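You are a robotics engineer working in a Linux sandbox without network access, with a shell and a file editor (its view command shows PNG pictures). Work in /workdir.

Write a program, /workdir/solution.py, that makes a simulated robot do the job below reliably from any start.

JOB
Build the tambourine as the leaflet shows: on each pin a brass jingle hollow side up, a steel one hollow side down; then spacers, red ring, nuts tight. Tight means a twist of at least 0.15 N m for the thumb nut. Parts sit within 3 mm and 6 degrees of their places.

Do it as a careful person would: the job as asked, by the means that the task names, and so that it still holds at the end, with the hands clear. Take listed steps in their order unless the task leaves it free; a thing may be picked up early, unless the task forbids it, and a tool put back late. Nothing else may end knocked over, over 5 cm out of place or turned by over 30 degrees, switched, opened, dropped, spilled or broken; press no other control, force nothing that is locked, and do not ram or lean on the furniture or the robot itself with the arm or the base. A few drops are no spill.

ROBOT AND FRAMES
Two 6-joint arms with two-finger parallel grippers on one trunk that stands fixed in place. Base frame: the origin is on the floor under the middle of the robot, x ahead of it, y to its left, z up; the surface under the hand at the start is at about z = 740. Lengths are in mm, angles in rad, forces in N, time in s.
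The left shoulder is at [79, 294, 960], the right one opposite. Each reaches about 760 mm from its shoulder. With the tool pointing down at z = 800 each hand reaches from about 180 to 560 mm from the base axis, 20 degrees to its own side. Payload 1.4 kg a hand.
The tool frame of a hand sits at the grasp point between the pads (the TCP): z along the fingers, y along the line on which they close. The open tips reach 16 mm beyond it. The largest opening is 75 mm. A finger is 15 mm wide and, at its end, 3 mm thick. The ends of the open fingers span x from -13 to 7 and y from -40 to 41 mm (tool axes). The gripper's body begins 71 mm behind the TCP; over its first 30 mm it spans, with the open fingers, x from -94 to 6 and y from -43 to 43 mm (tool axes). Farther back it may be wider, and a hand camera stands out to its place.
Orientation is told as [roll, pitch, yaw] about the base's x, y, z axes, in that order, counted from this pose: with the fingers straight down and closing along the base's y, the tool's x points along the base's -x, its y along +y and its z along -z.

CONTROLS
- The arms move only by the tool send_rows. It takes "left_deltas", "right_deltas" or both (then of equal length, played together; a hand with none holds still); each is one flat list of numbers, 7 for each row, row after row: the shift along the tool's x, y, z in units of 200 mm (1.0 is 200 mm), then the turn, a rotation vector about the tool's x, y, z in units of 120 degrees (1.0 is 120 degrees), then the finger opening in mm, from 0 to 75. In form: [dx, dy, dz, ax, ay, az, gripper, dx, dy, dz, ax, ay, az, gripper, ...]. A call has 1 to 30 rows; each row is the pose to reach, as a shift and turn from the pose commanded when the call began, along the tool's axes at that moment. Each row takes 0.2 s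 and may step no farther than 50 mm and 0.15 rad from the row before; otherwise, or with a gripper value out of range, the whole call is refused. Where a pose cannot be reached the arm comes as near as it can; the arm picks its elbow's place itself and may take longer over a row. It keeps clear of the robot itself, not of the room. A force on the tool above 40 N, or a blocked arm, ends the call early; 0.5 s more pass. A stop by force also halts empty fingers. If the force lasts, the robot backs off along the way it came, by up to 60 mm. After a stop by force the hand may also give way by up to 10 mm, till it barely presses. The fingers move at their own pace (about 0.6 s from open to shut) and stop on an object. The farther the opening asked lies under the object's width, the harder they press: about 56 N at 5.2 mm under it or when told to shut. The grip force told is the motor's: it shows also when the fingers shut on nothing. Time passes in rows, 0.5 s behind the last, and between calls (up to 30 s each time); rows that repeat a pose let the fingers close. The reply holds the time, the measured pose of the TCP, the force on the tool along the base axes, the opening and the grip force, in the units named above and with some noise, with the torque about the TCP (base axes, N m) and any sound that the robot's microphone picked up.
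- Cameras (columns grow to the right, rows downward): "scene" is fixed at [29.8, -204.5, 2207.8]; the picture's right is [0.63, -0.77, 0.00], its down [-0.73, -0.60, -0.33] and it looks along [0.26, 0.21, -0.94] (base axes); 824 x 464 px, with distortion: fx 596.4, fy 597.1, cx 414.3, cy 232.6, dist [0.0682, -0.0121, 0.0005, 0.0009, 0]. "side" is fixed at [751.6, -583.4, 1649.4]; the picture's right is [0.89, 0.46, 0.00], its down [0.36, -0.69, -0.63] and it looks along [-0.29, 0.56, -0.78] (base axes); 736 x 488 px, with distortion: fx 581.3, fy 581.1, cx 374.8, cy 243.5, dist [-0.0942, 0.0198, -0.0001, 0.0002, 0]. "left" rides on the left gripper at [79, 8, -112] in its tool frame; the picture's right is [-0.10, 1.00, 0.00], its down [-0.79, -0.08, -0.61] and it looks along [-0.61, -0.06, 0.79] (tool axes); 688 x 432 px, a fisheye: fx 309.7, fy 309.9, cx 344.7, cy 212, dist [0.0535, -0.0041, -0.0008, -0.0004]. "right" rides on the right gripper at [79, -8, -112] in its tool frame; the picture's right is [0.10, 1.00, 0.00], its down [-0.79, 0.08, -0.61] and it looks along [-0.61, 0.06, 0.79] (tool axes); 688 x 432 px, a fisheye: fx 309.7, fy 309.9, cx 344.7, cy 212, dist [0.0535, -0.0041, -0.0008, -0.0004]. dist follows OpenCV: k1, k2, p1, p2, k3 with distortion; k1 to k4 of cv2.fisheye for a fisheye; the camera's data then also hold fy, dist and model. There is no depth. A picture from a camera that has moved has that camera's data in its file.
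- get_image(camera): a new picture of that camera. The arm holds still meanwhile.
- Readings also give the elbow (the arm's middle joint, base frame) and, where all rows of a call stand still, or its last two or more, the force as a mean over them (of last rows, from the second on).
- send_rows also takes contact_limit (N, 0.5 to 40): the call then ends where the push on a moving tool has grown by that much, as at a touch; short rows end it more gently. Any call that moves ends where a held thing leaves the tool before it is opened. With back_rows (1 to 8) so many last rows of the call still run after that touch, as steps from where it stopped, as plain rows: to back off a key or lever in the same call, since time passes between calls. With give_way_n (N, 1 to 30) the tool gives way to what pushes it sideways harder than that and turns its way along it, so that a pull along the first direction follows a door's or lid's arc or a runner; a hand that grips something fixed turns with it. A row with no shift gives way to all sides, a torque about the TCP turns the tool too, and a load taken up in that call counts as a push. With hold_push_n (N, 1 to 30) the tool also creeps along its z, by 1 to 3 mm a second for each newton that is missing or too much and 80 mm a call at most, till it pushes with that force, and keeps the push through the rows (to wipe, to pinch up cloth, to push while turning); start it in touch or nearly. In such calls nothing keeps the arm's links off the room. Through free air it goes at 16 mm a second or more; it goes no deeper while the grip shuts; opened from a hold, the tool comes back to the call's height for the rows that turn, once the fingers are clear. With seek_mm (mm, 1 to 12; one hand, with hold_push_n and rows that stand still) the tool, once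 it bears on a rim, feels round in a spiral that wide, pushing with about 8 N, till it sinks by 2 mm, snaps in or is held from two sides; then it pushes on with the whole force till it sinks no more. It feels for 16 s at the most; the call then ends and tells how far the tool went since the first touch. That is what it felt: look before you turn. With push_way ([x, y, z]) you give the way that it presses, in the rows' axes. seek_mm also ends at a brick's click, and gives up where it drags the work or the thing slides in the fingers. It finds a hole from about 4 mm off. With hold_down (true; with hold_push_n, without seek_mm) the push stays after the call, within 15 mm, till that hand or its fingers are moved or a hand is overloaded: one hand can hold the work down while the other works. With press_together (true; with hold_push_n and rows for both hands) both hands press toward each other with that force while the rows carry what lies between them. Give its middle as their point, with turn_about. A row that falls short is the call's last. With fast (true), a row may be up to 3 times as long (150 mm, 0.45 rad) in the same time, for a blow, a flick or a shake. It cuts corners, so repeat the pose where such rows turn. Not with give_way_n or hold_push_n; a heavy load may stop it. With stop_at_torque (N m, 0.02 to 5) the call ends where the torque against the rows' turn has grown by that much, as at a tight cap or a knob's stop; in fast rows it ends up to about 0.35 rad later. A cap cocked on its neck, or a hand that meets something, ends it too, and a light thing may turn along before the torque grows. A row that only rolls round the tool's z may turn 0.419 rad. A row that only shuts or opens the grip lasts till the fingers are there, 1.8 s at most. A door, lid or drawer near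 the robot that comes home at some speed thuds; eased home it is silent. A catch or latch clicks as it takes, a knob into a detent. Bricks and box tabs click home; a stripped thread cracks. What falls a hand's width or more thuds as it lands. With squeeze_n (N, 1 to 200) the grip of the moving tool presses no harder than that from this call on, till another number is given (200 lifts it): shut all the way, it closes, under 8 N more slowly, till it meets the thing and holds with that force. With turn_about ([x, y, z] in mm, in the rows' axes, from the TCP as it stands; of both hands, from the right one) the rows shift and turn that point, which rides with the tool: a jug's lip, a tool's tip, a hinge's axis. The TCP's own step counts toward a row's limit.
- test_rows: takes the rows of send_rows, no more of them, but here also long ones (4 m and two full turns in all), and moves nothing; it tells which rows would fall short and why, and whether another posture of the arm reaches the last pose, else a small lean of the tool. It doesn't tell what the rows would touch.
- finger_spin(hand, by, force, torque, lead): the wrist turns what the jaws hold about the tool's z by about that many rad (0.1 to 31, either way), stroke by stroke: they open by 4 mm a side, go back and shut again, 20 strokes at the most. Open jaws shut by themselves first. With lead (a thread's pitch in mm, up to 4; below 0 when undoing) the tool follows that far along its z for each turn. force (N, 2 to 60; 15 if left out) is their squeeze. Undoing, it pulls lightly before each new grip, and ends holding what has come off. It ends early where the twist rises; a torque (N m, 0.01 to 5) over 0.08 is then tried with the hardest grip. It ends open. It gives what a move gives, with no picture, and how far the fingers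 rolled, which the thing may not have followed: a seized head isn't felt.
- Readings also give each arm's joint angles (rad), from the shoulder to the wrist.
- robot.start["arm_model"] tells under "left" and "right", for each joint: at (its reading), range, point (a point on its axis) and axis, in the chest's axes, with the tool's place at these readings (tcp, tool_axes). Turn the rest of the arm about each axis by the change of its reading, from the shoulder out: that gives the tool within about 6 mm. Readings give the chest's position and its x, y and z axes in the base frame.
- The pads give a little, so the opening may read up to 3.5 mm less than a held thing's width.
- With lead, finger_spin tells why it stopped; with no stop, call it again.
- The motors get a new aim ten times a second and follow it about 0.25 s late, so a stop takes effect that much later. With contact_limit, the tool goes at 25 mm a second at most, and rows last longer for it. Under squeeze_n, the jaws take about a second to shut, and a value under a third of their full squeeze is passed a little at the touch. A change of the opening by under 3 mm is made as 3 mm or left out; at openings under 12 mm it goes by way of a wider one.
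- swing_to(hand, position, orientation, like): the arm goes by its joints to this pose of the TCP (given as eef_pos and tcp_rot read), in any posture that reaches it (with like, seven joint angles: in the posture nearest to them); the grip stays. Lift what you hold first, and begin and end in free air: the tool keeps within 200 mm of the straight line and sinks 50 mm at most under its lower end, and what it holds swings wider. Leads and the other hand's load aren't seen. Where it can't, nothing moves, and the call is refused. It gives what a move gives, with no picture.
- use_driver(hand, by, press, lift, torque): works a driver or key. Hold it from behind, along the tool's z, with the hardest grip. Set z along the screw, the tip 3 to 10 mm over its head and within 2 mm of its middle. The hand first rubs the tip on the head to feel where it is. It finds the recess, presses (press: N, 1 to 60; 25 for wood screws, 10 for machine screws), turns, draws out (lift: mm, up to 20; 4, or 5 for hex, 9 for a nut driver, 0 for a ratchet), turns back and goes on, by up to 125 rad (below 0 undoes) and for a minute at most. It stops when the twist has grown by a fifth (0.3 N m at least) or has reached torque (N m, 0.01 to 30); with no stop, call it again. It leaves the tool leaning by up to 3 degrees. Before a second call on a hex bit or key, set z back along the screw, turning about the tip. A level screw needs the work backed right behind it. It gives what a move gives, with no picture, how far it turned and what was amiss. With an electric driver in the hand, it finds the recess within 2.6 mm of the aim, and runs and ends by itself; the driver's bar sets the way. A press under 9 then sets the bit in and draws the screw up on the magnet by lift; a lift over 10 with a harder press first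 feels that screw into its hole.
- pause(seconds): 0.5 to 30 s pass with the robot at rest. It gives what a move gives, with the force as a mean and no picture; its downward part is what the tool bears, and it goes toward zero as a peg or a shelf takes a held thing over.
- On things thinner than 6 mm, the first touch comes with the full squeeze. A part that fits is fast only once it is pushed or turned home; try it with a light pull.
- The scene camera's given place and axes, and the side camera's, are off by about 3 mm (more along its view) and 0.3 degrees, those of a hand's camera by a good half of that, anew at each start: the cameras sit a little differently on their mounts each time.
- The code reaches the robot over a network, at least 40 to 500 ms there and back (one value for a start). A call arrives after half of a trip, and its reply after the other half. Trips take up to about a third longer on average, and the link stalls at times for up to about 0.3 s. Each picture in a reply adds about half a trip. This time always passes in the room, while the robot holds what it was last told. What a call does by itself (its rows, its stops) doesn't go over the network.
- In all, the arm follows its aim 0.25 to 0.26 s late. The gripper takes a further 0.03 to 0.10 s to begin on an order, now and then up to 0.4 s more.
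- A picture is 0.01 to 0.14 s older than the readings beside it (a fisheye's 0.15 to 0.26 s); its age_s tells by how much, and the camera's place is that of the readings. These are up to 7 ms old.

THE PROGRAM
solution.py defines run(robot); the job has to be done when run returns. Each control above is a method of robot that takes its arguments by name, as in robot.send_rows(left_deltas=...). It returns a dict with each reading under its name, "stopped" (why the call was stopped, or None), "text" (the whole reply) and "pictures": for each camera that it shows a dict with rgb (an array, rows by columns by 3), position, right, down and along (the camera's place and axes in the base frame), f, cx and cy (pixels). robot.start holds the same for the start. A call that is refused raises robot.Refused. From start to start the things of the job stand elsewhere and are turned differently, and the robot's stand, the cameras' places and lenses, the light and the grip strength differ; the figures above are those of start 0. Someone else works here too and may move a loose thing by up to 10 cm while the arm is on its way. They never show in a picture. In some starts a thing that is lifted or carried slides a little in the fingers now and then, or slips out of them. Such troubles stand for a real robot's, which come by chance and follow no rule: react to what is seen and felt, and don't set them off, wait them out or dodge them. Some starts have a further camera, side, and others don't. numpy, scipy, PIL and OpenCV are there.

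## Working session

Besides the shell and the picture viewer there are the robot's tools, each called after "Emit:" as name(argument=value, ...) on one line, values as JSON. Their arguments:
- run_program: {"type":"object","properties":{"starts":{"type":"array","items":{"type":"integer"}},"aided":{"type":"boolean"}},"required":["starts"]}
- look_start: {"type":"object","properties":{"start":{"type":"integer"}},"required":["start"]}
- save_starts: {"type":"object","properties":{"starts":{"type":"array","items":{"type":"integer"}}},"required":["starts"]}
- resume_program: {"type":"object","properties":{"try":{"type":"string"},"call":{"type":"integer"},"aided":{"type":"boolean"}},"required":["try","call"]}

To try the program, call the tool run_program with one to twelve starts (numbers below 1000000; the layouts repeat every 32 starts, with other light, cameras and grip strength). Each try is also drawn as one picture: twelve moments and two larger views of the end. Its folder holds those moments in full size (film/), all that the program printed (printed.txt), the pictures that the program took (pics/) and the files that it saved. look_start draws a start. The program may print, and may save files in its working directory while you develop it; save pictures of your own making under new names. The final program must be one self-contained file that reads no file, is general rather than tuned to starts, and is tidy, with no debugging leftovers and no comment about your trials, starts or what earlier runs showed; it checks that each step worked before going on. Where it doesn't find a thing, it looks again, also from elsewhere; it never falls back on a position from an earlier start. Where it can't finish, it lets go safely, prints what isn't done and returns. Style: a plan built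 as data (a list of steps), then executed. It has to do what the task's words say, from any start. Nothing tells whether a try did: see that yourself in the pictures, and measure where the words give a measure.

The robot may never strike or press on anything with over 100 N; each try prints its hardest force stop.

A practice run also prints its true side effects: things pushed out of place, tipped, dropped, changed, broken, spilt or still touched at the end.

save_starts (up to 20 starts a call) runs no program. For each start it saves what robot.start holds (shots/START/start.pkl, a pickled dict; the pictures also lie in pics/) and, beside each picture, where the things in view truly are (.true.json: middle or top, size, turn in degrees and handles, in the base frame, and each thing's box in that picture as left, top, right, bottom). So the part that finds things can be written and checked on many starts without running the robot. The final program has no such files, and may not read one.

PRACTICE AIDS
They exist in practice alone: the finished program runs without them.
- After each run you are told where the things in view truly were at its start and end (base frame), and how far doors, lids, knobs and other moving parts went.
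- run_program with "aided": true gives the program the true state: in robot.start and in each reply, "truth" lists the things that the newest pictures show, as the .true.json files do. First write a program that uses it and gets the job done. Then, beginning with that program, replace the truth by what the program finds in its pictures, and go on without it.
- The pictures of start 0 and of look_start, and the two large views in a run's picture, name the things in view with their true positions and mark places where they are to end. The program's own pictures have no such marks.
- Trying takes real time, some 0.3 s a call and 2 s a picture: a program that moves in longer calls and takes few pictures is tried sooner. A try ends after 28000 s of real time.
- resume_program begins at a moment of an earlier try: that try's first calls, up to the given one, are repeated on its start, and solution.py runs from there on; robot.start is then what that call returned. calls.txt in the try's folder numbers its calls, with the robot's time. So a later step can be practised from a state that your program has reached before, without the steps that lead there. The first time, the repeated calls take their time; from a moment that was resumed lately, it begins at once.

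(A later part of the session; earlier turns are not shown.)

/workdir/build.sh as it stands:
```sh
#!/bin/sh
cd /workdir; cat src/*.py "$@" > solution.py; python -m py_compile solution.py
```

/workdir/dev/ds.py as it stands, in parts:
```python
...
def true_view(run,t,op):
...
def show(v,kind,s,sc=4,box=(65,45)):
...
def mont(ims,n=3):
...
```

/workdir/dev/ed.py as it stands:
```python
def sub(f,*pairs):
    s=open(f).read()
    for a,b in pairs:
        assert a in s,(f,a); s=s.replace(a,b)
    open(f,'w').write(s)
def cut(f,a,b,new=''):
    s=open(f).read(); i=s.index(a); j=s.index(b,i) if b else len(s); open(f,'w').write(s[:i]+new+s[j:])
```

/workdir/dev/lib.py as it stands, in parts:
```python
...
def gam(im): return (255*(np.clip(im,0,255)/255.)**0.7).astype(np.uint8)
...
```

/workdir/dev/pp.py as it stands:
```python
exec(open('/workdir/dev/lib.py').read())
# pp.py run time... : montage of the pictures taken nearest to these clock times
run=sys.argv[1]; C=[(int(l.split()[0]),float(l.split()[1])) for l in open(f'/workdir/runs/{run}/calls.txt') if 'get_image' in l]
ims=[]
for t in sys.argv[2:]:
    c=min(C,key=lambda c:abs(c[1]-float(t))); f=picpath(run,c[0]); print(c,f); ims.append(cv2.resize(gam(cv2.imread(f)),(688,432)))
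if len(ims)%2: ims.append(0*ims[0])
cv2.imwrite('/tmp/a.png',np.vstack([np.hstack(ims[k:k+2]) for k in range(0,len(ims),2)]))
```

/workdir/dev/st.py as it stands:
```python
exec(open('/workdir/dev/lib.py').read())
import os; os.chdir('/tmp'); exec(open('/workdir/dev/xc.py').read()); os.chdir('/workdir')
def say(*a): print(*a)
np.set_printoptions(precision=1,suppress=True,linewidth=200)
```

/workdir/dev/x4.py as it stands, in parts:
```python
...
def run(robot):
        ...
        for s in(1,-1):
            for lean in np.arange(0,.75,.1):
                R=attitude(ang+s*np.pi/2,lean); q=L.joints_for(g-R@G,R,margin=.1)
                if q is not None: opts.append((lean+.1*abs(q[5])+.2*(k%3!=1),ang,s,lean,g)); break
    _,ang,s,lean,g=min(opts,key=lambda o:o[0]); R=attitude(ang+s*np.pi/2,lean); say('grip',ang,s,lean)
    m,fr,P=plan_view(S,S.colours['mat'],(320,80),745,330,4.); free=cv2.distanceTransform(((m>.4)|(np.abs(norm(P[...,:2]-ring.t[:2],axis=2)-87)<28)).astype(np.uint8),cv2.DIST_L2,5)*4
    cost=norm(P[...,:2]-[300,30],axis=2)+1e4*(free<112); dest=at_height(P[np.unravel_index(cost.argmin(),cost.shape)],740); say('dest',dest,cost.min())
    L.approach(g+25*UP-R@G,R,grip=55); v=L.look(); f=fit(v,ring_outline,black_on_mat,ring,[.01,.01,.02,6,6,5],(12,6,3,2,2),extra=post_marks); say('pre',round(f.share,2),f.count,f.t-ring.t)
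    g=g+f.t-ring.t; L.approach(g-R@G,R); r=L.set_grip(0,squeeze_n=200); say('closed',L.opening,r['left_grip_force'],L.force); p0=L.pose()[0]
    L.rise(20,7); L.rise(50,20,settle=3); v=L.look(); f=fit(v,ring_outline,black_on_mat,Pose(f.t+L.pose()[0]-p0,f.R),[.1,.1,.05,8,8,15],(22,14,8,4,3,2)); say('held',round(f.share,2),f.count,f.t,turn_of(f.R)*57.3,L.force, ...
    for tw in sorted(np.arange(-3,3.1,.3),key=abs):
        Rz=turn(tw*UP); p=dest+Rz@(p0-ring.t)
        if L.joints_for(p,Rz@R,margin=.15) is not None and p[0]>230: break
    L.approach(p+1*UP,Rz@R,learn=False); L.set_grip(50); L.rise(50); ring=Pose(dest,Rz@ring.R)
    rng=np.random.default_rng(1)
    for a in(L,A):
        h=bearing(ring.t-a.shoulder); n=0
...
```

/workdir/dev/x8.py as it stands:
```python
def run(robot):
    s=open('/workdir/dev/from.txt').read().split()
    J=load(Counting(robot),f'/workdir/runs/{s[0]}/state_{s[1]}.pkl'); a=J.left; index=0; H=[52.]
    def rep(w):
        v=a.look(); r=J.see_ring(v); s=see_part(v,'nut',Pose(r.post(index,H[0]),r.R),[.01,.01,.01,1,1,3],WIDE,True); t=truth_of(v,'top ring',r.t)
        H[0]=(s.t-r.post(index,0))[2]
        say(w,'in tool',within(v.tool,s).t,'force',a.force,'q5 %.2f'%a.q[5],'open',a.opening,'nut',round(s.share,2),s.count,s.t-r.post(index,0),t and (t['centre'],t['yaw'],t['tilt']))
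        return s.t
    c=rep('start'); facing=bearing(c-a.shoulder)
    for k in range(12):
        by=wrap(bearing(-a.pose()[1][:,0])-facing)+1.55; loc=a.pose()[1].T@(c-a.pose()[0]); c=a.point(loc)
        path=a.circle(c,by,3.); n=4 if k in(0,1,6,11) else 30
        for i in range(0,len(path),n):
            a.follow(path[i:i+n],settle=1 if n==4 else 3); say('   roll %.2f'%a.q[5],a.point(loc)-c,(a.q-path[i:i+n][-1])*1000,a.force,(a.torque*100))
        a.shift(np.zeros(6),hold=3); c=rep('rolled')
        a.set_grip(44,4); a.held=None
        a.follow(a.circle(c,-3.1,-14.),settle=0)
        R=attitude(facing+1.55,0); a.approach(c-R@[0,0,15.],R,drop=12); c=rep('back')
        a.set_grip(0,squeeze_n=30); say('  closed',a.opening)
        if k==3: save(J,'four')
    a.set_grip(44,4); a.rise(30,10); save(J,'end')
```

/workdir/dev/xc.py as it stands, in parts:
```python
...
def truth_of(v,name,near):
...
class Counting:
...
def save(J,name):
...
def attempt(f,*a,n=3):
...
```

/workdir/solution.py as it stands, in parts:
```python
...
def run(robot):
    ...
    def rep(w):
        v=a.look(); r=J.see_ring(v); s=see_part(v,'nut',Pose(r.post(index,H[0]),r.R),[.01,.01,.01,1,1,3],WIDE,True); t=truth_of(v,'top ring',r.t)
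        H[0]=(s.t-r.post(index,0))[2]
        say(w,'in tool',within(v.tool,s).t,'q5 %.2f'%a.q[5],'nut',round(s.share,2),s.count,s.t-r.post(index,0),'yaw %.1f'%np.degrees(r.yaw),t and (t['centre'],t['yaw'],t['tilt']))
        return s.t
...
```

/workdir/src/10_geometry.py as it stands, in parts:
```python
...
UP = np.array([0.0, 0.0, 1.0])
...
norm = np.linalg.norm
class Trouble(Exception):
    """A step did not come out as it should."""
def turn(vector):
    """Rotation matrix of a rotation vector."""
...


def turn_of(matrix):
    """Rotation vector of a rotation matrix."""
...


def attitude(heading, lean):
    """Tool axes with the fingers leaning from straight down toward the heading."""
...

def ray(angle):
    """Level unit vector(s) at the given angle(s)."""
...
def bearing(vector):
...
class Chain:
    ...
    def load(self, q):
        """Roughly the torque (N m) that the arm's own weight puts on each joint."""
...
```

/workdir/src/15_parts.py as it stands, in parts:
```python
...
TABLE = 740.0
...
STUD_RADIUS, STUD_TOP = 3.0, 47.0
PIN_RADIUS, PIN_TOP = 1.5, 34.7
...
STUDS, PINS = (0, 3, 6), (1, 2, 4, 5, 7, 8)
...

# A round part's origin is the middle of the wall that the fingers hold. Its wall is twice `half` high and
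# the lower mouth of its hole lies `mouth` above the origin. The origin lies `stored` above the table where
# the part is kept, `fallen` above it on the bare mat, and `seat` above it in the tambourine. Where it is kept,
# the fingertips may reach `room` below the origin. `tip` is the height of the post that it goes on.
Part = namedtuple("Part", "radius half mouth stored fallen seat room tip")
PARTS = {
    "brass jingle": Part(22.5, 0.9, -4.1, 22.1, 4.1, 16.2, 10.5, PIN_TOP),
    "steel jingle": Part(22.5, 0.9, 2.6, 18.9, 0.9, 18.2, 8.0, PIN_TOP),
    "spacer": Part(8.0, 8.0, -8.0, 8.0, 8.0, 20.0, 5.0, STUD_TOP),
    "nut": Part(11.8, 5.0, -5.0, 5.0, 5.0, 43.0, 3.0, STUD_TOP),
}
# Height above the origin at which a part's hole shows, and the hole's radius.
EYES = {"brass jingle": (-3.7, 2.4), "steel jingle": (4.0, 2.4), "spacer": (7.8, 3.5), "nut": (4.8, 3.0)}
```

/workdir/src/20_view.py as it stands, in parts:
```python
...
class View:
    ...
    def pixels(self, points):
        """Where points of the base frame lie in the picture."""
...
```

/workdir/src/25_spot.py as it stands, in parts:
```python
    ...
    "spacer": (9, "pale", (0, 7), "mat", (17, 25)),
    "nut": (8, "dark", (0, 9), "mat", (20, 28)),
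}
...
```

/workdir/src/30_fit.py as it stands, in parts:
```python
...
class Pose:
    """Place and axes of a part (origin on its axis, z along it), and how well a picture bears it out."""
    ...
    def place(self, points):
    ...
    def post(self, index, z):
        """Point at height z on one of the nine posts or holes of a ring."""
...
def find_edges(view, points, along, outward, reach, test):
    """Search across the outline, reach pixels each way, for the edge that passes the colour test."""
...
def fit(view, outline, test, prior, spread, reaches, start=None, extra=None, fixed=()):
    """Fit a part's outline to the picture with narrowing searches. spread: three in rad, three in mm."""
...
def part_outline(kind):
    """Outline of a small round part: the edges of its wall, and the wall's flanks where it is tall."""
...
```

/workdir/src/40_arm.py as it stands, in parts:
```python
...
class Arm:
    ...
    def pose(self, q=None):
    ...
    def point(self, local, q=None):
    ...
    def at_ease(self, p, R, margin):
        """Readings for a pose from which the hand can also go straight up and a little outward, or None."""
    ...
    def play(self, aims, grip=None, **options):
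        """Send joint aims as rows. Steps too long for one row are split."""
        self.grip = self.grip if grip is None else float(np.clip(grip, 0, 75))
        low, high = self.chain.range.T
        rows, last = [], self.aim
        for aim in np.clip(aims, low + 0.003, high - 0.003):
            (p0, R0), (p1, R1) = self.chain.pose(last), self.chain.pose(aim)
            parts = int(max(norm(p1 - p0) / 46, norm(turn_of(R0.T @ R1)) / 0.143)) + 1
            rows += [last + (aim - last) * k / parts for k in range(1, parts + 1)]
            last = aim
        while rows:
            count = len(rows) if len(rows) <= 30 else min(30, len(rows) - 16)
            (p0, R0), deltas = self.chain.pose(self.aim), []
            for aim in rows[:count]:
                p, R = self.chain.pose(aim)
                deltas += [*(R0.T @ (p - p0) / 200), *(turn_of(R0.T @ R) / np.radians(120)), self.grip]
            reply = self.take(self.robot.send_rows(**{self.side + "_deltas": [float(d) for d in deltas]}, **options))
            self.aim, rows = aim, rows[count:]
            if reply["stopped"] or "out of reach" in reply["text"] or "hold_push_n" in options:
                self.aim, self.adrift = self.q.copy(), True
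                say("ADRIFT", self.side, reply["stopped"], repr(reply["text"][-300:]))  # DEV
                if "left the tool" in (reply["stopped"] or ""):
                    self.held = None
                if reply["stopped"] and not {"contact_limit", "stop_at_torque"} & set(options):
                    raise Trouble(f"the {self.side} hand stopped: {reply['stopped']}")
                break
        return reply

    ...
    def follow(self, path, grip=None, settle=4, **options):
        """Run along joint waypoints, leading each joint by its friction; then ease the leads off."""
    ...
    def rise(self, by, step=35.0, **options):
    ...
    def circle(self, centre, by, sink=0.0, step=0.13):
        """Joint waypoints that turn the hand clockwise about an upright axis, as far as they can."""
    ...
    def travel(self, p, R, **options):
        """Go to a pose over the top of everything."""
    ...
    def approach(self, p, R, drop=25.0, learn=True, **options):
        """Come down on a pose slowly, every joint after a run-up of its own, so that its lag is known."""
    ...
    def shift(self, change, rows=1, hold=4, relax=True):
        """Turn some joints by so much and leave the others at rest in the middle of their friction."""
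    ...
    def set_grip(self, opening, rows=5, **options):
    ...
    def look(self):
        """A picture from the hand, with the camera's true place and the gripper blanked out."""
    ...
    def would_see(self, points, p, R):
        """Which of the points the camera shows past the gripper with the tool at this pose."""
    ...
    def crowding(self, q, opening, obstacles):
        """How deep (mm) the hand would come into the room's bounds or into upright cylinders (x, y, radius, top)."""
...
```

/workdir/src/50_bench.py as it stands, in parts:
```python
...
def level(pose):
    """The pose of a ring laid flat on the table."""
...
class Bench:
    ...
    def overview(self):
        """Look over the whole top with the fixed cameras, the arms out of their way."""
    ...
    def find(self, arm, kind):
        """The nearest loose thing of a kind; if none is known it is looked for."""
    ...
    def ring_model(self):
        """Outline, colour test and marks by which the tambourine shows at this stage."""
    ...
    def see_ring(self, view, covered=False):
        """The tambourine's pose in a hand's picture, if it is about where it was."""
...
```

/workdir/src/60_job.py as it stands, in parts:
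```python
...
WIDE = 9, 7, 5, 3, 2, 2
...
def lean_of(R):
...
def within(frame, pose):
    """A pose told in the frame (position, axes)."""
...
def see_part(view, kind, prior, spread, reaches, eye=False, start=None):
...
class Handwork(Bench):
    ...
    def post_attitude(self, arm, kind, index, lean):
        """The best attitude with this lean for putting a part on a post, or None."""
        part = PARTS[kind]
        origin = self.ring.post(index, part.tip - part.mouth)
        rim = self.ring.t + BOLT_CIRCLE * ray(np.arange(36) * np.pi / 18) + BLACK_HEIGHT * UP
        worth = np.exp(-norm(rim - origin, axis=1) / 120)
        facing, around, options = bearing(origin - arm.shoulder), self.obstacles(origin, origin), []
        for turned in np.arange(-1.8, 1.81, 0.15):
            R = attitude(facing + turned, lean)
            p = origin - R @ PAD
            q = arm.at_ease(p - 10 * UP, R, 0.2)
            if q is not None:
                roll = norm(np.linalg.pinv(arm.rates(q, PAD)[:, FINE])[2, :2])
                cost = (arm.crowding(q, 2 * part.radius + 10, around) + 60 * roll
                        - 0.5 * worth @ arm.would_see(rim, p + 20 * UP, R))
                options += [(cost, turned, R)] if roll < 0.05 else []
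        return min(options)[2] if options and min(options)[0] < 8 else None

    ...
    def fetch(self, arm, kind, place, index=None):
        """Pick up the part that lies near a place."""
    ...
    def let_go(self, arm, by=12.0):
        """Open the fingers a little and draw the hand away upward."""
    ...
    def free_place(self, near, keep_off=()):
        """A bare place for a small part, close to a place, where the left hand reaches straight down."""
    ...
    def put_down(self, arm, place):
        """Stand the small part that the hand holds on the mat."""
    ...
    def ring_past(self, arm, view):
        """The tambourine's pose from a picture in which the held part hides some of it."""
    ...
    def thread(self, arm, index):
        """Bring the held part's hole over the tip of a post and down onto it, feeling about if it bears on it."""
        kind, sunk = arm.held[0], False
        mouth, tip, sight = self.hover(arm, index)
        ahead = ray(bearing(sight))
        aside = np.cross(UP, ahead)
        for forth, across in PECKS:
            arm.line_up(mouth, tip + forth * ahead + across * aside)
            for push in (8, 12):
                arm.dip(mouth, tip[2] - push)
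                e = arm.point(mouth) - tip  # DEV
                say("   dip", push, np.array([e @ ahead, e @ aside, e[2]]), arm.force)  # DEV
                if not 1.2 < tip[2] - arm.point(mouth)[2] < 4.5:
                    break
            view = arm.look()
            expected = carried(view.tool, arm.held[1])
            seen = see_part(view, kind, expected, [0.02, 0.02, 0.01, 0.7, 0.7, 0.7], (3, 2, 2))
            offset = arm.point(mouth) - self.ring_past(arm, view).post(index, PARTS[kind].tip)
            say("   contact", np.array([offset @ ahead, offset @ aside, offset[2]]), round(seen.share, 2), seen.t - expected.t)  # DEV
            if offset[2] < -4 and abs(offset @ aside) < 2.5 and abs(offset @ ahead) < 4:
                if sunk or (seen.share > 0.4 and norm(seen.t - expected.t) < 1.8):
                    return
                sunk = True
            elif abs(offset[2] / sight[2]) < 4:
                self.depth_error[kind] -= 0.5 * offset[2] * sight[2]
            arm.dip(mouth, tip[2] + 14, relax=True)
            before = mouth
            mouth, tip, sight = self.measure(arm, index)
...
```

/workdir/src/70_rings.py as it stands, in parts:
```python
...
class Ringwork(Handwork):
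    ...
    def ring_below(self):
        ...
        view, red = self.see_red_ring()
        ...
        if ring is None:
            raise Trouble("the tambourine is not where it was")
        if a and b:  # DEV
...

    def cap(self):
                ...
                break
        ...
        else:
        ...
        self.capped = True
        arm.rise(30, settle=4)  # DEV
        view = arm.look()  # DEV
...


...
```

View /tmp/a.png

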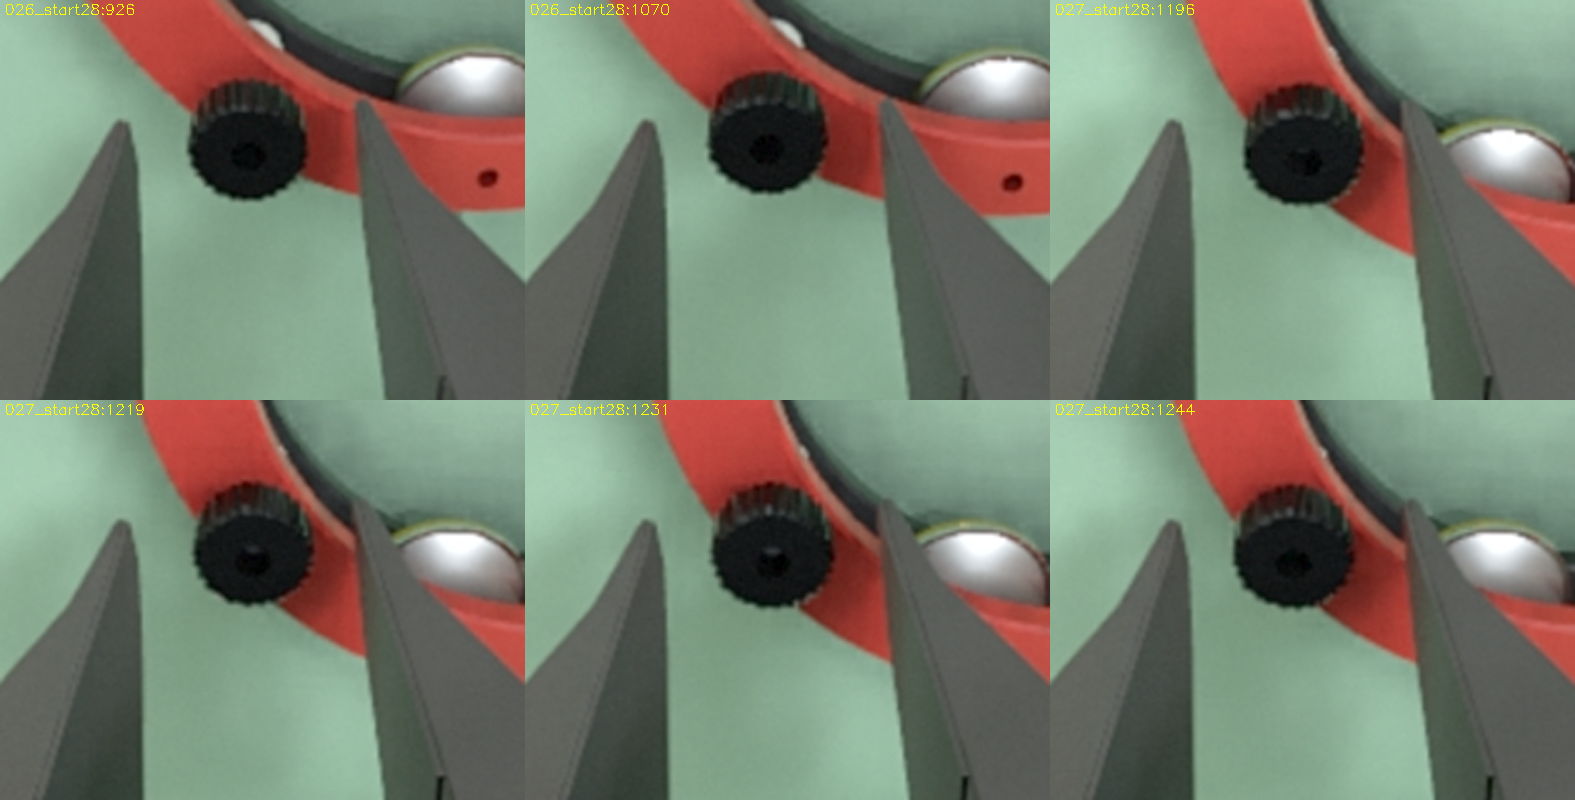

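```bash
cd /workdir && cat > dev/d10.py <<'E'
exec(open('/workdir/dev/ds.py').read())
def say(*a): pass
J=load(None,'runs/026_start28/state_end.pkl'); ims=[]
for run,t,op,h in [('026_start28',926,44,52),('026_start28',998,44,50),('026_start28',1070,44,49),('026_start28',1136,44,48),('026_start28',1186,44,47),('027_start28',1196,44,46),('027_start28',1219,44,46),('027_start28',1231,44,46),('027_start28',1244,44,46),('026_start28',915,22,52),('026_start28',1174,22,47)]:
    v=true_view(run,t+.3,op); v.p=v.p+[0,0,1.14]; J.ring=level(J.ring)
    o,te,m=J.ring_model(); r=fit(v,o,te,J.ring,[.02,.02,.03,5,5,5],(9,5,3,2,2),extra=m)
    s=see_part(v,'nut',Pose(r.post(0,h),r.R),[.001,.001,.01,.05,.05,3],WIDE)
    pts,al,ou,w=part_outline('nut')((v.p-s.t)@s.R); P=s.place(pts); px,n,f,se=find_edges(v,P,al@s.R.T,ou@s.R.T,3,nut_edge); e=((px-v.pixels(P))*n).sum(1)*norm(P-v.p,axis=1)/310
    eye=(v.p-s.t)@s.R; c=(pts[:,:2]@eye[:2])/norm(eye[:2])/12
    print(t,'ring',round(r.share,2),r.count,r.t,turn_of(r.R)[:2]*57.3,'nut z',(s.t-r.post(0,0))[2].round(2),'near foot %.2f far top %.2f sides %.2f'%tuple(np.median(e[f&k]) for k in(c>.7,c<-.7,abs(c)<.4)))
    ims.append(show(v,'nut',s,6,(42,33)))
mont([ims[k] for k in(0,4,8,9,10,6)])
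E
python dev/d10.py 2>&1 | grep -v -i warn
```

```text
  return _methods._mean(a, axis=axis, dtype=dtype,
  ret = ret.dtype.type(ret / rcount)
926 ring 0.88 202 [343.3  14.7 738.5] [-0.1 -0.1] nut z 53.29 near foot -0.28 far top -0.09 sides -0.38
998 ring 0.88 201 [343.   14.1 738.4] [-0.  -0.1] nut z 51.62 near foot -0.27 far top -0.07 sides -0.30
1070 ring 0.88 200 [343.2  13.7 738.3] [ 0.1 -0.1] nut z 50.19 near foot -0.39 far top -0.06 sides -0.28
1136 ring 0.89 207 [343.8  14.2 738.1] [ 0.1 -0.1] nut z 48.68 near foot -0.24 far top -0.09 sides -0.32
1186 ring 0.88 200 [344.   14.7 738.2] [ 0.  -0.1] nut z 47.69 near foot -0.28 far top -0.12 sides -0.33
1196 ring 0.88 205 [343.7  14.5 738.1] [0.1 0. ] nut z 47.68 near foot -0.29 far top -0.10 sides -0.19
1219 ring 0.88 201 [343.8  14.8 738.2] [0.1 0. ] nut z 47.2 near foot -0.18 far top -0.12 sides -0.25
1231 ring 0.89 207 [344.1  14.8 738.1] [0.1 0. ] nut z 47.42 near foot -0.16 far top -0.09 sides -0.22
1244 ring 0.88 204 [344.7  14.9 738.1] [ 0. -0.] nut z 47.29 near foot -0.12 far top -0.06 sides -0.25
915 ring 0.85 199 [344.1  15.8 740. ] [0.  0.2] nut z 53.42 near foot -0.14 far top -0.06 sides nan
1174 ring 0.87 201 [345.1  16.2 740.1] [-0.   0.2] nut z 48.03 near foot 0.00 far top -0.01 sides nan
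```

View /tmp/a.png

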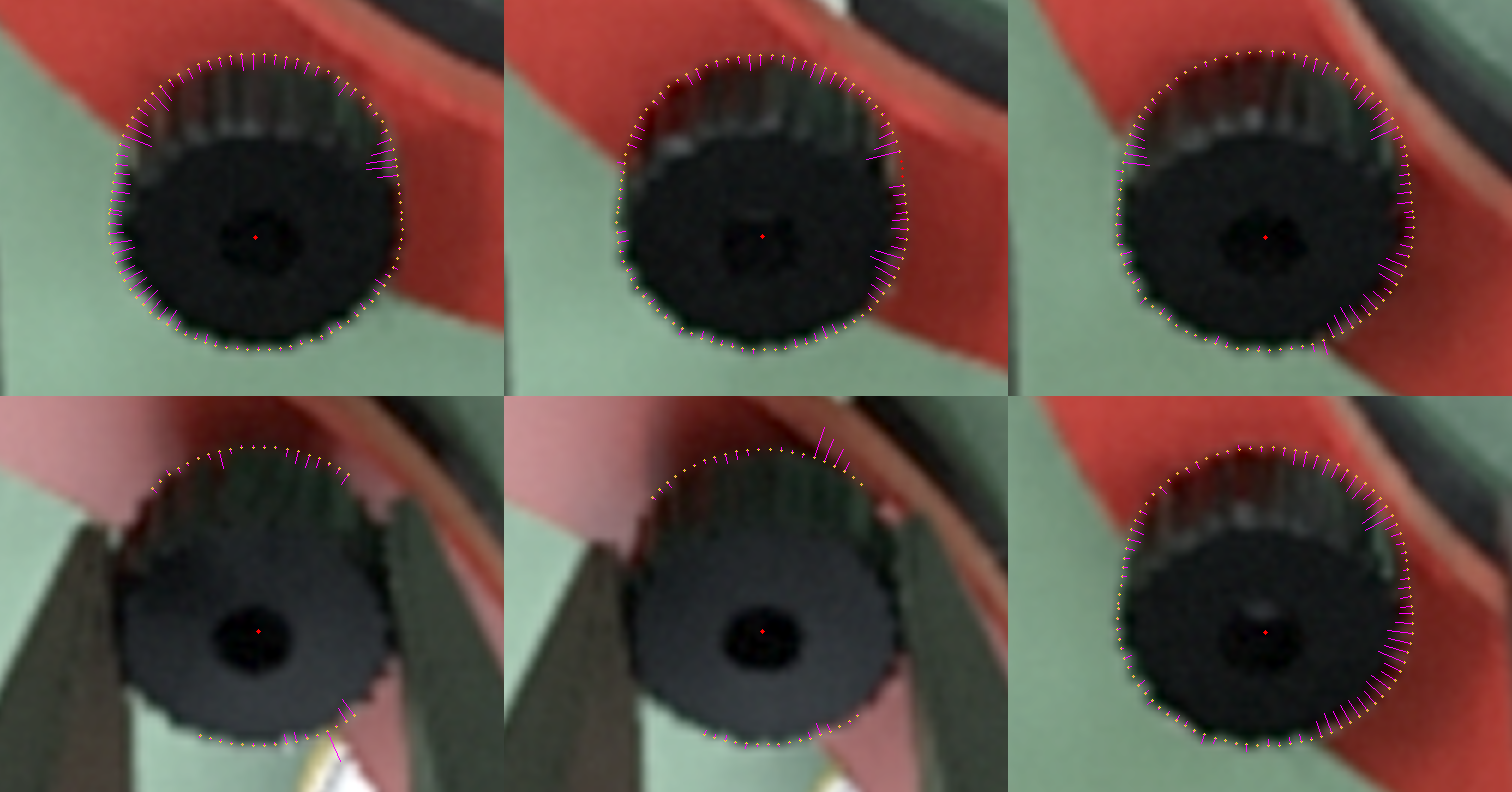

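```bash
cd /workdir && cat > /tmp/k.py <<'E'
exec(open('/workdir/dev/lib.py').read())
a=gam(cv2.imread('runs/022_start28/pics/480_left.png')); b=gam(cv2.imread('runs/022_start28/pics/494_left.png'))
ims=[cv2.resize(im[y-25:y+25,x-25:x+25],None,fx=8,fy=8,interpolation=cv2.INTER_CUBIC) for im,x,y in((a,472,283),(a,644,268),(a,620,309))]
cv2.imwrite('/tmp/a.png',np.hstack(ims))
E
python /tmp/k.py
cat > dev/x9.py <<'E'
def run(robot):
    s=open('/workdir/dev/from.txt').read().split()
    J=load(Counting(robot),f'/workdir/runs/{s[0]}/state_{s[1]}.pkl'); a=J.left; index=0; H=[47.]
    def rep(w):
        v=a.look(); r=J.see_ring(v); s=see_part(v,'nut',Pose(r.post(index,H[0]),r.R),[.01,.01,.01,.1,.1,3],WIDE); t=truth_of(v,'top ring',r.t)
        say(w,'in tool',within(v.tool,s).t,'q5 %.2f'%a.q[5],'nut',round(s.share,2),s.count,s.t-r.post(index,0),'yaw %.1f'%np.degrees(r.yaw),t and (t['centre'],t['yaw'],t['tilt']))
        return s.t
    r=a.set_grip(0,squeeze_n=200); say(r['left_grip_force'],a.opening); c=rep('start'); loc=a.pose()[1].T@(c-a.pose()[0])
    path=a.circle(c,.6,0.,.04)
    for q in path:
        a.follow([q],settle=0); r=a.play([a.aim]*4); e=(a.q-q)*1000
        say('   roll %.2f'%a.q[5],a.point(loc)-c,e.round(),a.force,(a.torque*100)); rep('     ')
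        if a.torque[2]>.6: break
    a.shift(np.zeros(6)); say(a.torque*100); rep('relaxed')
    a.set_grip(44,4); a.rise(30,10); save(J,'end')
    R=attitude(bearing(c-a.shoulder),.75); a.travel(c-R@[0,0,45],R); a.look()
E
echo "027_start28 late" > dev/from.txt; ./build.sh dev/xc.py dev/x9.py
```

```text
(no output)
```

View /tmp/a.png

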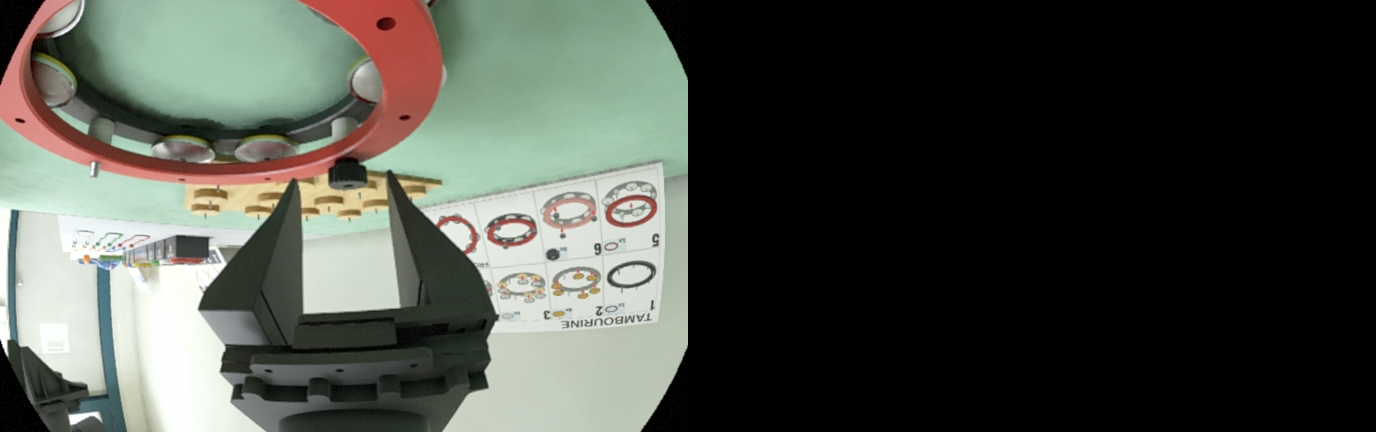

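Emit:
resume_program(try="027_start28", call=589, aided=true)

```text
start 28: the program ran to its end; ended at 1298 s after 56 calls; force stops 0; side effects: none; picture: runs/028_start28/film.png
truly, at the start (base frame, mm): pin ring middle [450.0, 118.0, 763.0], turned -90.0 degrees; top ring middle [605.0, 392.0, 745.0], turned 2.0 degrees; brass jingle middle [423.0, -121.0, 761.0], turned -70.0 degrees; steel jingle middle [569.0, -68.0, 761.0], turned -70.0 degrees; brass jingle middle [449.0, -194.0, 761.0], turned -70.0 degrees; steel jingle middle [596.0, -142.0, 761.0], turned -70.0 degrees; brass jingle middle [475.0, -268.0, 761.0], turned -70.0 degrees; steel jingle middle [622.0, -215.0, 761.0], turned -70.0 degrees; brass jingle middle [496.0, -95.0, 761.0], turned -70.0 degrees; steel jingle middle [643.0, -42.0, 761.0], turned -70.0 degrees; brass jingle middle [522.0, -168.0, 761.0], turned -70.0 degrees; steel jingle middle [669.0, -116.0, 761.0], turned -70.0 degrees; brass jingle middle [548.0, -242.0, 761.0], turned -70.0 degrees; steel jingle middle [695.0, -189.0, 761.0], turned -70.0 degrees; spacer middle [659.0, 220.0, 748.0], turned -109.0 degrees; spacer middle [607.0, 131.0, 748.0], turned -130.0 degrees
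truly, at the end (base frame, mm): pin ring middle [344.0, 20.0, 763.0], turned -86.0 degrees; top ring middle [344.0, 21.0, 773.0], turned -86.0 degrees; brass jingle middle [352.0, 107.0, 755.0], turned -142.0 degrees; steel jingle middle [352.0, 107.0, 760.0], turned -138.0 degrees; brass jingle middle [407.0, 81.0, 755.0], turned -148.0 degrees; steel jingle middle [406.0, 81.0, 760.0], turned 37.0 degrees; brass jingle middle [415.0, -31.0, 755.0], turned 20.0 degrees; steel jingle middle [415.0, -31.0, 760.0], turned 14.0 degrees; brass jingle middle [365.0, -65.0, 755.0], turned 146.0 degrees; steel jingle middle [365.0, -65.0, 760.0], turned 26.0 degrees; brass jingle middle [259.0, 43.0, 755.0], turned -54.0 degrees; steel jingle middle [260.0, 43.0, 760.0], turned 50.0 degrees; brass jingle middle [264.0, -17.0, 755.0], turned -57.0 degrees; steel jingle middle [264.0, -17.0, 760.0], turned 26.0 degrees; spacer middle [306.0, -59.0, 760.0], turned 131.0 degrees; spacer middle [295.0, 93.0, 760.0], turned 124.0 degrees
```

```bash
cd /workdir && cut -c1-160 runs/028_start28/log.txt | grep -vE " ring |approach"; cp runs/022_start28/state_home.pkl runs/028_start28/; python dev/pp.py 028_start28 9999
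```

```text
1250 52.6 22.0
1250 start in tool [ 1.2 -0.7 11.9] q5 1.74 nut 0.94 34 [ 0.  -0.  47.4] yaw 7.1 ([342.0, 18.0, 773.0], -83.0, 0)
1252    roll 1.71 [-0.2  0.4 -0.4] [-0. -4.  9. -5. -1. 17.] [-2.9  1.4  0.1] [ 4. -3. 15.]
1252       in tool [ 1.3 -0.6 11.8] q5 1.71 nut 0.86 31 [ 0.  -0.  47.3] yaw 6.9 ([342.0, 18.0, 773.0], -83.0, 0)
1254    roll 1.68 [-0.2  0.4 -0.5] [-1. -4.  9. -5. -1. 17.] [-2.4  0.4  0.1] [15. -4. 15.]
1254       in tool [ 1.3 -0.6 11.8] q5 1.68 nut 0.83 29 [ 0.  -0.  47.1] yaw 6.9 ([342.0, 18.0, 773.0], -83.0, 0)
1257    roll 1.63 [-0.1  0.5 -0.1] [-1. -4.  7. -4. -1. 14.] [-2.1  0.8  0.3] [10. -2. 15.]
1257       in tool [ 1.3 -0.6 11.8] q5 1.63 nut 0.89 32 [ 0.  -0.  47.1] yaw 6.8 ([342.0, 18.0, 773.0], -83.0, 0)
1259    roll 1.60 [-0.2  0.3 -0.1] [-1. -4.  8. -5. -1. 15.] [-2.2  0.6 -0.3] [-10.   9.  21.]
1259       in tool [ 1.3 -0.5 11.7] q5 1.60 nut 0.89 31 [ 0.  -0.  47.2] yaw 6.6 ([342.0, 18.0, 773.0], -83.0, 0)
1261    roll 1.56 [-0.1  0.2 -0.1] [-0. -4.  9. -5. -1. 18.] [-2.6  1.3 -0.5] [14. -5. 21.]
1261       in tool [ 1.4 -0.6 11.6] q5 1.56 nut 0.92 33 [ 0.  -0.  47.3] yaw 6.4 ([342.0, 18.0, 773.0], -83.0, 0)
1264    roll 1.53 [ 0.2 -0.1 -0.5] [-0. -3.  8. -6. -1. 24.] [-2.6  1.6 -0.3] [ 8. -6. 18.]
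1264       in tool [ 1.3 -0.5 11.8] q5 1.53 nut 0.94 34 [ 0.  -0.  47.1] yaw 6.3 ([342.0, 18.0, 773.0], -83.0, 0)
1266    roll 1.49 [ 1.7 -0.7 -0.4] [-1.  5. -7.  3. -1. 21.] [-1.6  0.2 -0.9] [12. -8. 18.]
1266       in tool [ 1.4 -0.5 11.7] q5 1.49 nut 0.91 32 [ 0.  -0.  47.2] yaw 4.9 ([344.0, 20.0, 773.0], -85.0, 0)
1269    roll 1.46 [ 1.8 -0.3 -0.4] [-2.  2. -2. -1. -1. 25.] [-3.1 -0.1 -0.1] [11. -2. 19.]
1269       in tool [ 1.5 -0.5 11.6] q5 1.46 nut 0.94 34 [ 0.  -0.  47.3] yaw 4.9 ([344.0, 20.0, 773.0], -85.0, 0)
1271    roll 1.42 [ 1.3 -1.5 -0.2] [  1.   6. -11.   6.  -1.  20.] [-0.2  0.4  0. ] [12.  4. 23.]
1271       in tool [ 1.7 -0.5 11.6] q5 1.42 nut 0.92 33 [ 0.  -0.  47.3] yaw 4.5 ([344.0, 20.0, 773.0], -85.0, 0)
1274    roll 1.39 [ 2.2 -0.6  0. ] [-2.  1. -2. -2. -2. 26.] [-3.4  1.5 -3. ] [ 9. -2. 23.]
1274       in tool [ 1.9 -0.6 11.7] q5 1.39 nut 1.0 36 [-0.   0.  47.3] yaw 4.5 ([344.0, 20.0, 773.0], -85.0, 0)
1276    roll 1.35 [ 1.  -1.6 -0.4] [ 0.  3. -4.  0. -2. 26.] [-1.7  1.  -0.4] [ 5. 13. 26.]
1276       in tool [ 2.1 -0.5 11.5] q5 1.35 nut 0.97 36 [ 0.1 -0.  47.3] yaw 4.2 ([344.0, 20.0, 773.0], -85.0, 0)
1278    roll 1.32 [ 2.3 -0.4 -0.2] [-3.  1. -1. -2. -0. 32.] [-3.4 -0.3 -0.1] [ 2.  5. 30.]
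1278       in tool [ 2.2 -0.5 11.6] q5 1.32 nut 1.0 35 [-0.  -0.1 47.2] yaw 4.2 ([344.0, 20.0, 773.0], -85.0, 0)
1281    roll 1.28 [ 1.2 -1.7 -0.3] [-1.  3. -3.  1. -4. 35.] [-1.7  0.1 -0.3] [14. 28. 29.]
1281       in tool [ 2.3 -0.5 11.5] q5 1.28 nut 0.97 35 [ 0.  -0.  47.3] yaw 3.8 ([344.0, 20.0, 773.0], -85.0, 0)
1283    roll 1.25 [ 1.7 -1.  -0.4] [-2.  2. -1. -1. -2. 37.] [-2.5 -0.3  0.6] [15. 23. 29.]
1283       in tool [ 2.2 -0.4 11.5] q5 1.25 nut 1.0 36 [-0.  -0.  47.2] yaw 3.7 ([344.0, 20.0, 773.0], -85.0, 0)
1286    roll 1.22 [ 1.9 -1.8 -0.5] [-1.  3. -4. -1. -2. 38.] [-2.7  0.4 -0.7] [-3. 11. 37.]
1286       in tool [ 2.2 -0.4 11.6] q5 1.22 nut 0.94 34 [-0.  -0.1 47.2] yaw 3.2 ([344.0, 21.0, 773.0], -86.0, 0)
1288    roll 1.19 [ 1.9 -1.8 -0.6] [-1.  1.  1. -4. -2. 46.] [-1.6  0.7  0.2] [16. 28. 37.]
1288       in tool [ 2.3 -0.4 11.6] q5 1.19 nut 0.97 36 [-0.  -0.1 47.2] yaw 3.3 ([344.0, 21.0, 773.0], -86.0, 0)
1290 [14. 15.  8.]
1290 relaxed in tool [ 2.3 -0.5 11.6] q5 1.18 nut 0.95 35 [-0.   0.  47.3] yaw 3.5 ([344.0, 21.0, 773.0], -86.0, 0)
1294 SAVED end call 643
(645, 1298.2) /workdir/runs/028_start28/pics/711_left.png
```

```bash
cd /workdir && python -c "
import cv2
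im=cv2.imread('/tmp/a.png')[0:432,0:688]; cv2.imwrite('/tmp/b.png',cv2.resize(im[110:260,230:470],None,fx=5,fy=5,interpolation=cv2.INTER_CUBIC))"
```

```text
(no output)
```

View /tmp/b.png

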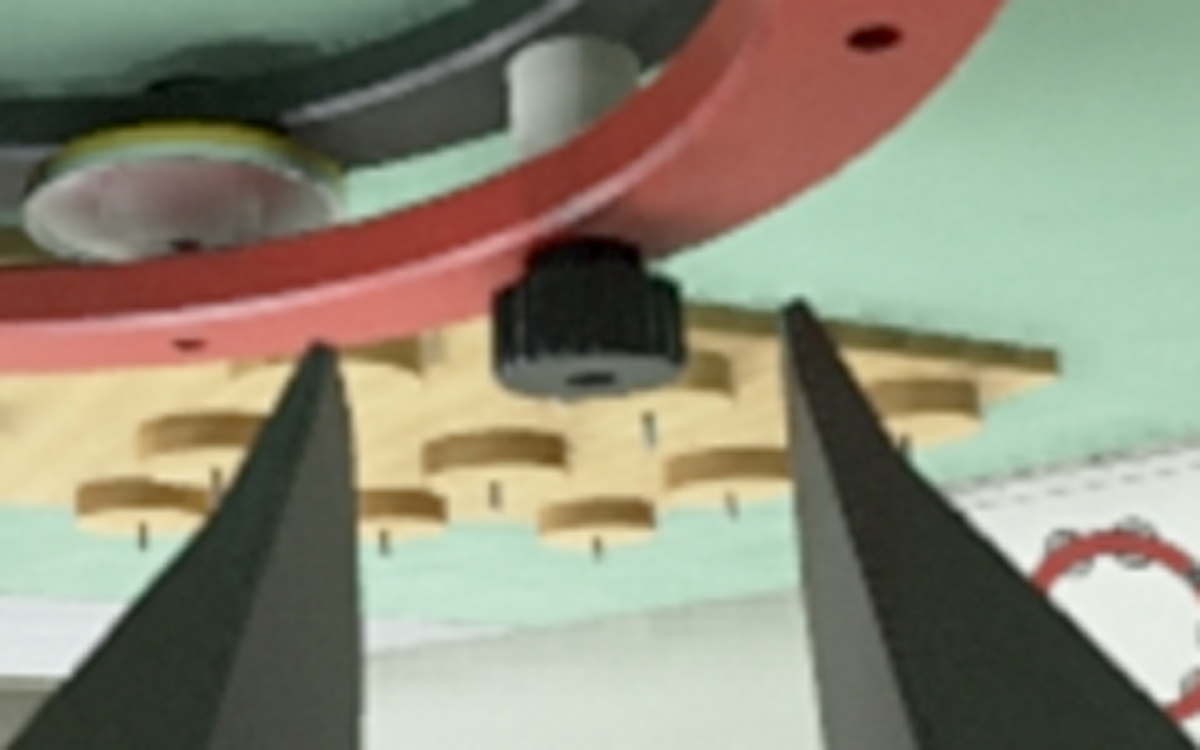

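```bash
cd /workdir
python - <<'E'
exec(open('dev/ed.py').read())
cut('src/15_parts.py',"# A round part's origin",None,'''# A round part's origin is the middle of the wall that the fingers hold. Its wall is twice `half` high and
# the lower mouth of its hole lies `mouth` above the origin. The origin lies `stored` above the table where
# the part is kept, `fallen` above it on the bare mat, and `seat` above it in the tambourine. Where it is kept,
# the fingertips may reach `room` below the origin. `tip` is the height of the post that it goes on; with its
# mouth `sink` lower than that, it is on the post.
Part = namedtuple("Part", "radius half mouth stored fallen seat room tip sink")
PARTS = {
    "brass jingle": Part(22.5, 0.9, -4.1, 22.1, 4.1, 16.2, 10.5, PIN_TOP, 4.0),
    "steel jingle": Part(22.5, 0.9, 2.6, 18.9, 0.9, 18.2, 8.0, PIN_TOP, 4.0),
    "spacer": Part(8.0, 8.0, -8.0, 8.0, 8.0, 20.0, 5.0, STUD_TOP, 4.0),
    "nut": Part(11.6, 5.0, -9.5, 9.5, 9.5, 47.5, 6.0, STUD_TOP, 2.0),
}
# Height above the origin at which a part's hole shows, and the hole's radius.
EYES = {"brass jingle": (-3.7, 2.4), "steel jingle": (4.0, 2.4), "spacer": (7.8, 3.5), "nut": (5.6, 3.3)}
''')
sub('src/25_spot.py',('"nut": (8, "dark"','"nut": (11, "dark"'))
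sub('src/40_arm.py',("            parts = int(max(norm(p1 - p0) / 46, norm(turn_of(R0.T @ R1)) / 0.143)) + 1","            parts = int(max(norm(p1 - p0) / 46, norm(turn_of(R0.T @ R1)) / 0.143) / (2.8 if \"fast\" in options else 1)) + 1"),
('''                if reply["stopped"] and not {"contact_limit", "stop_at_torque"} & set(options):''','''                if reply["stopped"] and "torque grew" not in reply["stopped"]:'''),
(''' or "hold_push_n" in options:''',':'))
sub('src/60_job.py',
("        for turned in np.arange(-1.8, 1.81, 0.15):\n","        for turned in np.arange(-1.8, 1.81, 0.15):\n"),
("                        - 0.5 * worth @ arm.would_see(rim, p + 20 * UP, R))\n","                        - 0.5 * worth @ arm.would_see(rim, p + 20 * UP, R) - 3 * turned * (kind == \"nut\"))\n"),
("        kind, sunk = arm.held[0], False\n","        kind, part, sunk = arm.held[0], PARTS[arm.held[0]], False\n"),
("arm.point(mouth)[2] < 4.5:","arm.point(mouth)[2] < part.sink + 0.5:"),
("self.ring_past(arm, view).post(index, PARTS[kind].tip)","self.ring_past(arm, view).post(index, part.tip)"),
("if offset[2] < -4 and","if offset[2] < -part.sink and"))
cut('src/70_rings.py',"        arm.rise(30, settle=4)  # DEV",None,'''        self.check_cap()

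    def check_cap(self):
        """See that the red ring lies level on the spacers."""
        self.left.rise(30, settle=4)
        view = self.left.look()
        outline, test, marks = self.ring_model()
        pose = fit(view, outline, test, self.ring, [0.05, 0.05, 0.03, 5, 5, 6], (12, 7, 4, 3, 2, 2), extra=marks)
        say("   capped", round(pose.share, 2), pose.count, len(marks(view, pose)), pose.t - self.ring.t, turn_of(pose.R @ self.ring.R.T) * 57.3)  # DEV
        if pose.share < 0.55 or max(pose.post(index, 0)[2] for index in STUDS) > TABLE + 4.5:
            raise Trouble("the red ring does not lie on the spacers")
        self.ring = level(pose)
''')
E
cat > src/80_nuts.py <<'E'


# ----------------------------------------------------------------------------------------- the nuts

NUT = PARTS["nut"]
NUT_STARTED = STUD_TOP - NUT.mouth - 3  # height of a nut that rests on the start of its thread
NUT_IN_HAND = np.array([0.0, 0.0, 13.0])
TIGHT = 0.36  # twist (N m) to be read at the wrist; what the joints' friction adds to it is allowed for


class Nutwork(Ringwork):
    """Screwing the nuts down, stroke by stroke."""

    def see_nut(self, index, height):
        """The height of the nut on a stud and its place in the left hand, from a picture; it was about this high."""
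        view = self.left.look()
        ring = self.see_ring(view)
        if ring is None:
            raise Trouble("the tambourine is not where it was")
        seen = see_part(view, "nut", Pose(ring.post(index, height)), [0.01, 0.01, 0.01, 0.15, 0.15, 3], WIDE)
        say("   nut", round(seen.share, 2), seen.count, seen.t - ring.post(index, 0), within(view.tool, seen).t, "yaw %.1f" % np.degrees(ring.yaw))  # DEV
        if seen.share < 0.5:
            raise Trouble(f"no nut shows on stud {index}")
        return seen.t[2] - ring.t[2], within(view.tool, seen).t

    def stroke_range(self, centre):
        """The headings between which the left hand can turn about a nut, the first one first."""
        arm, runs = self.left, [[]]
        for heading in bearing(centre - arm.shoulder) + np.arange(1.8, -1.81, -0.1):
            R = attitude(heading, 0)
            q = arm.at_ease(centre - R @ NUT_IN_HAND - 12 * ray(bearing(centre - arm.shoulder)), R, 0.1)
            if q is not None and arm.crowding(q, 44, []) < 3:
                runs[-1].append(heading)
            else:
                runs.append([])
        run = max(runs, key=len)
        if len(run) < 8:
            raise Trouble("a nut is out of reach")
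        return run[0], run[-1]

    def grip_nut(self, index, height, heading):
        """Shut the left hand on the nut on a stud. Gives its height and its place in the hand."""
        arm, R, error = self.left, attitude(heading, 0), np.zeros(3)
        for _ in range(4):
            arm.approach(self.ring.post(index, height) - R @ NUT_IN_HAND + error, R, drop=12, grip=44)
            height, local = self.see_nut(index, height)
            if (np.abs(local - NUT_IN_HAND) < [2.5, 3, 3.5]).all():
                arm.set_grip(0, squeeze_n=200)
                if abs(arm.opening - 2 * NUT.radius + 1) > 3:
                    self.let_go(arm, 22)
                    raise Trouble(f"the fingers missed the nut on stud {index}")
                return height, local
            error = np.array([0, 0, 1]) * (arm.point(local) - self.ring.post(index, height))
        raise Trouble(f"the fingers do not come round the nut on stud {index}")

    def turn_nut(self, local, last):
        """Turn the held nut till the hand has the last heading or the nut is tight; tells whether it is."""
        arm = self.left

        def rest_of_stroke():
            left = (bearing(-arm.pose()[1][:, 0]) - last + 1) % (2 * np.pi) - 1
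            return arm.circle(arm.point(local), left, 1.5) if left > 0.1 else []

        path = rest_of_stroke()
        if not path or not arm.follow(path, settle=1, stop_at_torque=0.14)["stopped"]:
            say("   stroke", len(path), arm.force, arm.torque * 100)  # DEV
            return False
        twists = [0.0]
        for q in rest_of_stroke():
            arm.follow([q], settle=0)
            arm.play([arm.aim] * 3)
            twists.append(arm.torque[2])
            say("   twist %.2f %.0f" % (twists[-1], 1000 * (arm.q - q)[5]), arm.force)  # DEV
            if np.mean(twists[-2:]) > TIGHT:
                return True
            if sum(twist > 0.15 for twist in twists) > 7:
                return np.median(twists[-5:]) > 0.7 * TIGHT
        return False

    def release_nut(self, local, back=0.0):
        """Let go of a nut on its stud and lift the hand, turning it back by so much."""
        arm = self.left
        arm.shift(np.zeros(6), hold=0)
        arm.set_grip(44, 3)
        arm.held = None
        arm.follow(arm.circle(arm.point(local), -back, -14, 0.28), settle=0, fast=True)

    def start_nut(self, index):
        """Set a nut on a stud and give it its first turn."""
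        arm = self.left
        if not arm.held:
            self.take_upright()
        for _ in range(3):
            self.thread(arm, index)
            local = arm.held[1].t
            self.turn_nut(local, self.stroke_range(self.ring.post(index, NUT_STARTED))[1])
            arm.shift(np.zeros(6), hold=2)
            if self.see_nut(index, NUT_STARTED)[0] < NUT_STARTED + 1.5:
                self.release_nut(local)
                self.fitted[index].append("nut")
                return
            arm.rise(15, 5)
        raise Trouble(f"the nut does not catch on stud {index}")

    def take_upright(self):
        """Pick up a nut with the hand upright; one that lies too far off for that is brought nearer first."""
        arm = self.left
        place = self.find(arm, "nut")
        for _ in range(3):
            self.fetch(arm, "nut", place)
            if lean_of(arm.held[1].R) < 0.04:
                return
            place = self.free_place(arm.pose()[0], [self.ring.t])
            self.put_down(arm, place)
        raise Trouble("no nut can be taken upright")

    def screw_down(self, index):
        """Turn the nut on a stud till it is tight."""
        arm, height = self.left, NUT_STARTED - 1
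        for _ in range(45):
            first, last = self.stroke_range(self.ring.post(index, height))
            height, local = self.grip_nut(index, height, first)
            tight = self.turn_nut(local, last)
            if tight and height < NUT.seat + 2:
                self.release_nut(local)
                return arm.rise(20)
            self.release_nut(local, (first - bearing(-arm.pose()[1][:, 0]) + 1) % (2 * np.pi) - 1)
        raise Trouble(f"the nut on stud {index} does not get tight")


class Job(Nutwork):
    pass
E
cat > dev/x6.py <<'E'
def run(robot):
    s=open('/workdir/dev/from.txt').read().split()
    J=load(Counting(robot),f'/workdir/runs/{s[0]}/state_{s[1]}.pkl')
    for i in STUDS:
        if 'nut' not in J.fitted[i] and not attempt(J.start_nut,i,n=2): return
        if not attempt(J.screw_down,i,n=2): return
    save(J,'end'); J.overview()
E
sed -i 's/^        self.force, self.torque = .*/&/' src/40_arm.py; echo "024_start28 cap" > dev/from.txt; ./build.sh dev/xc.py dev/x6.py
```

```text
(no output)
```

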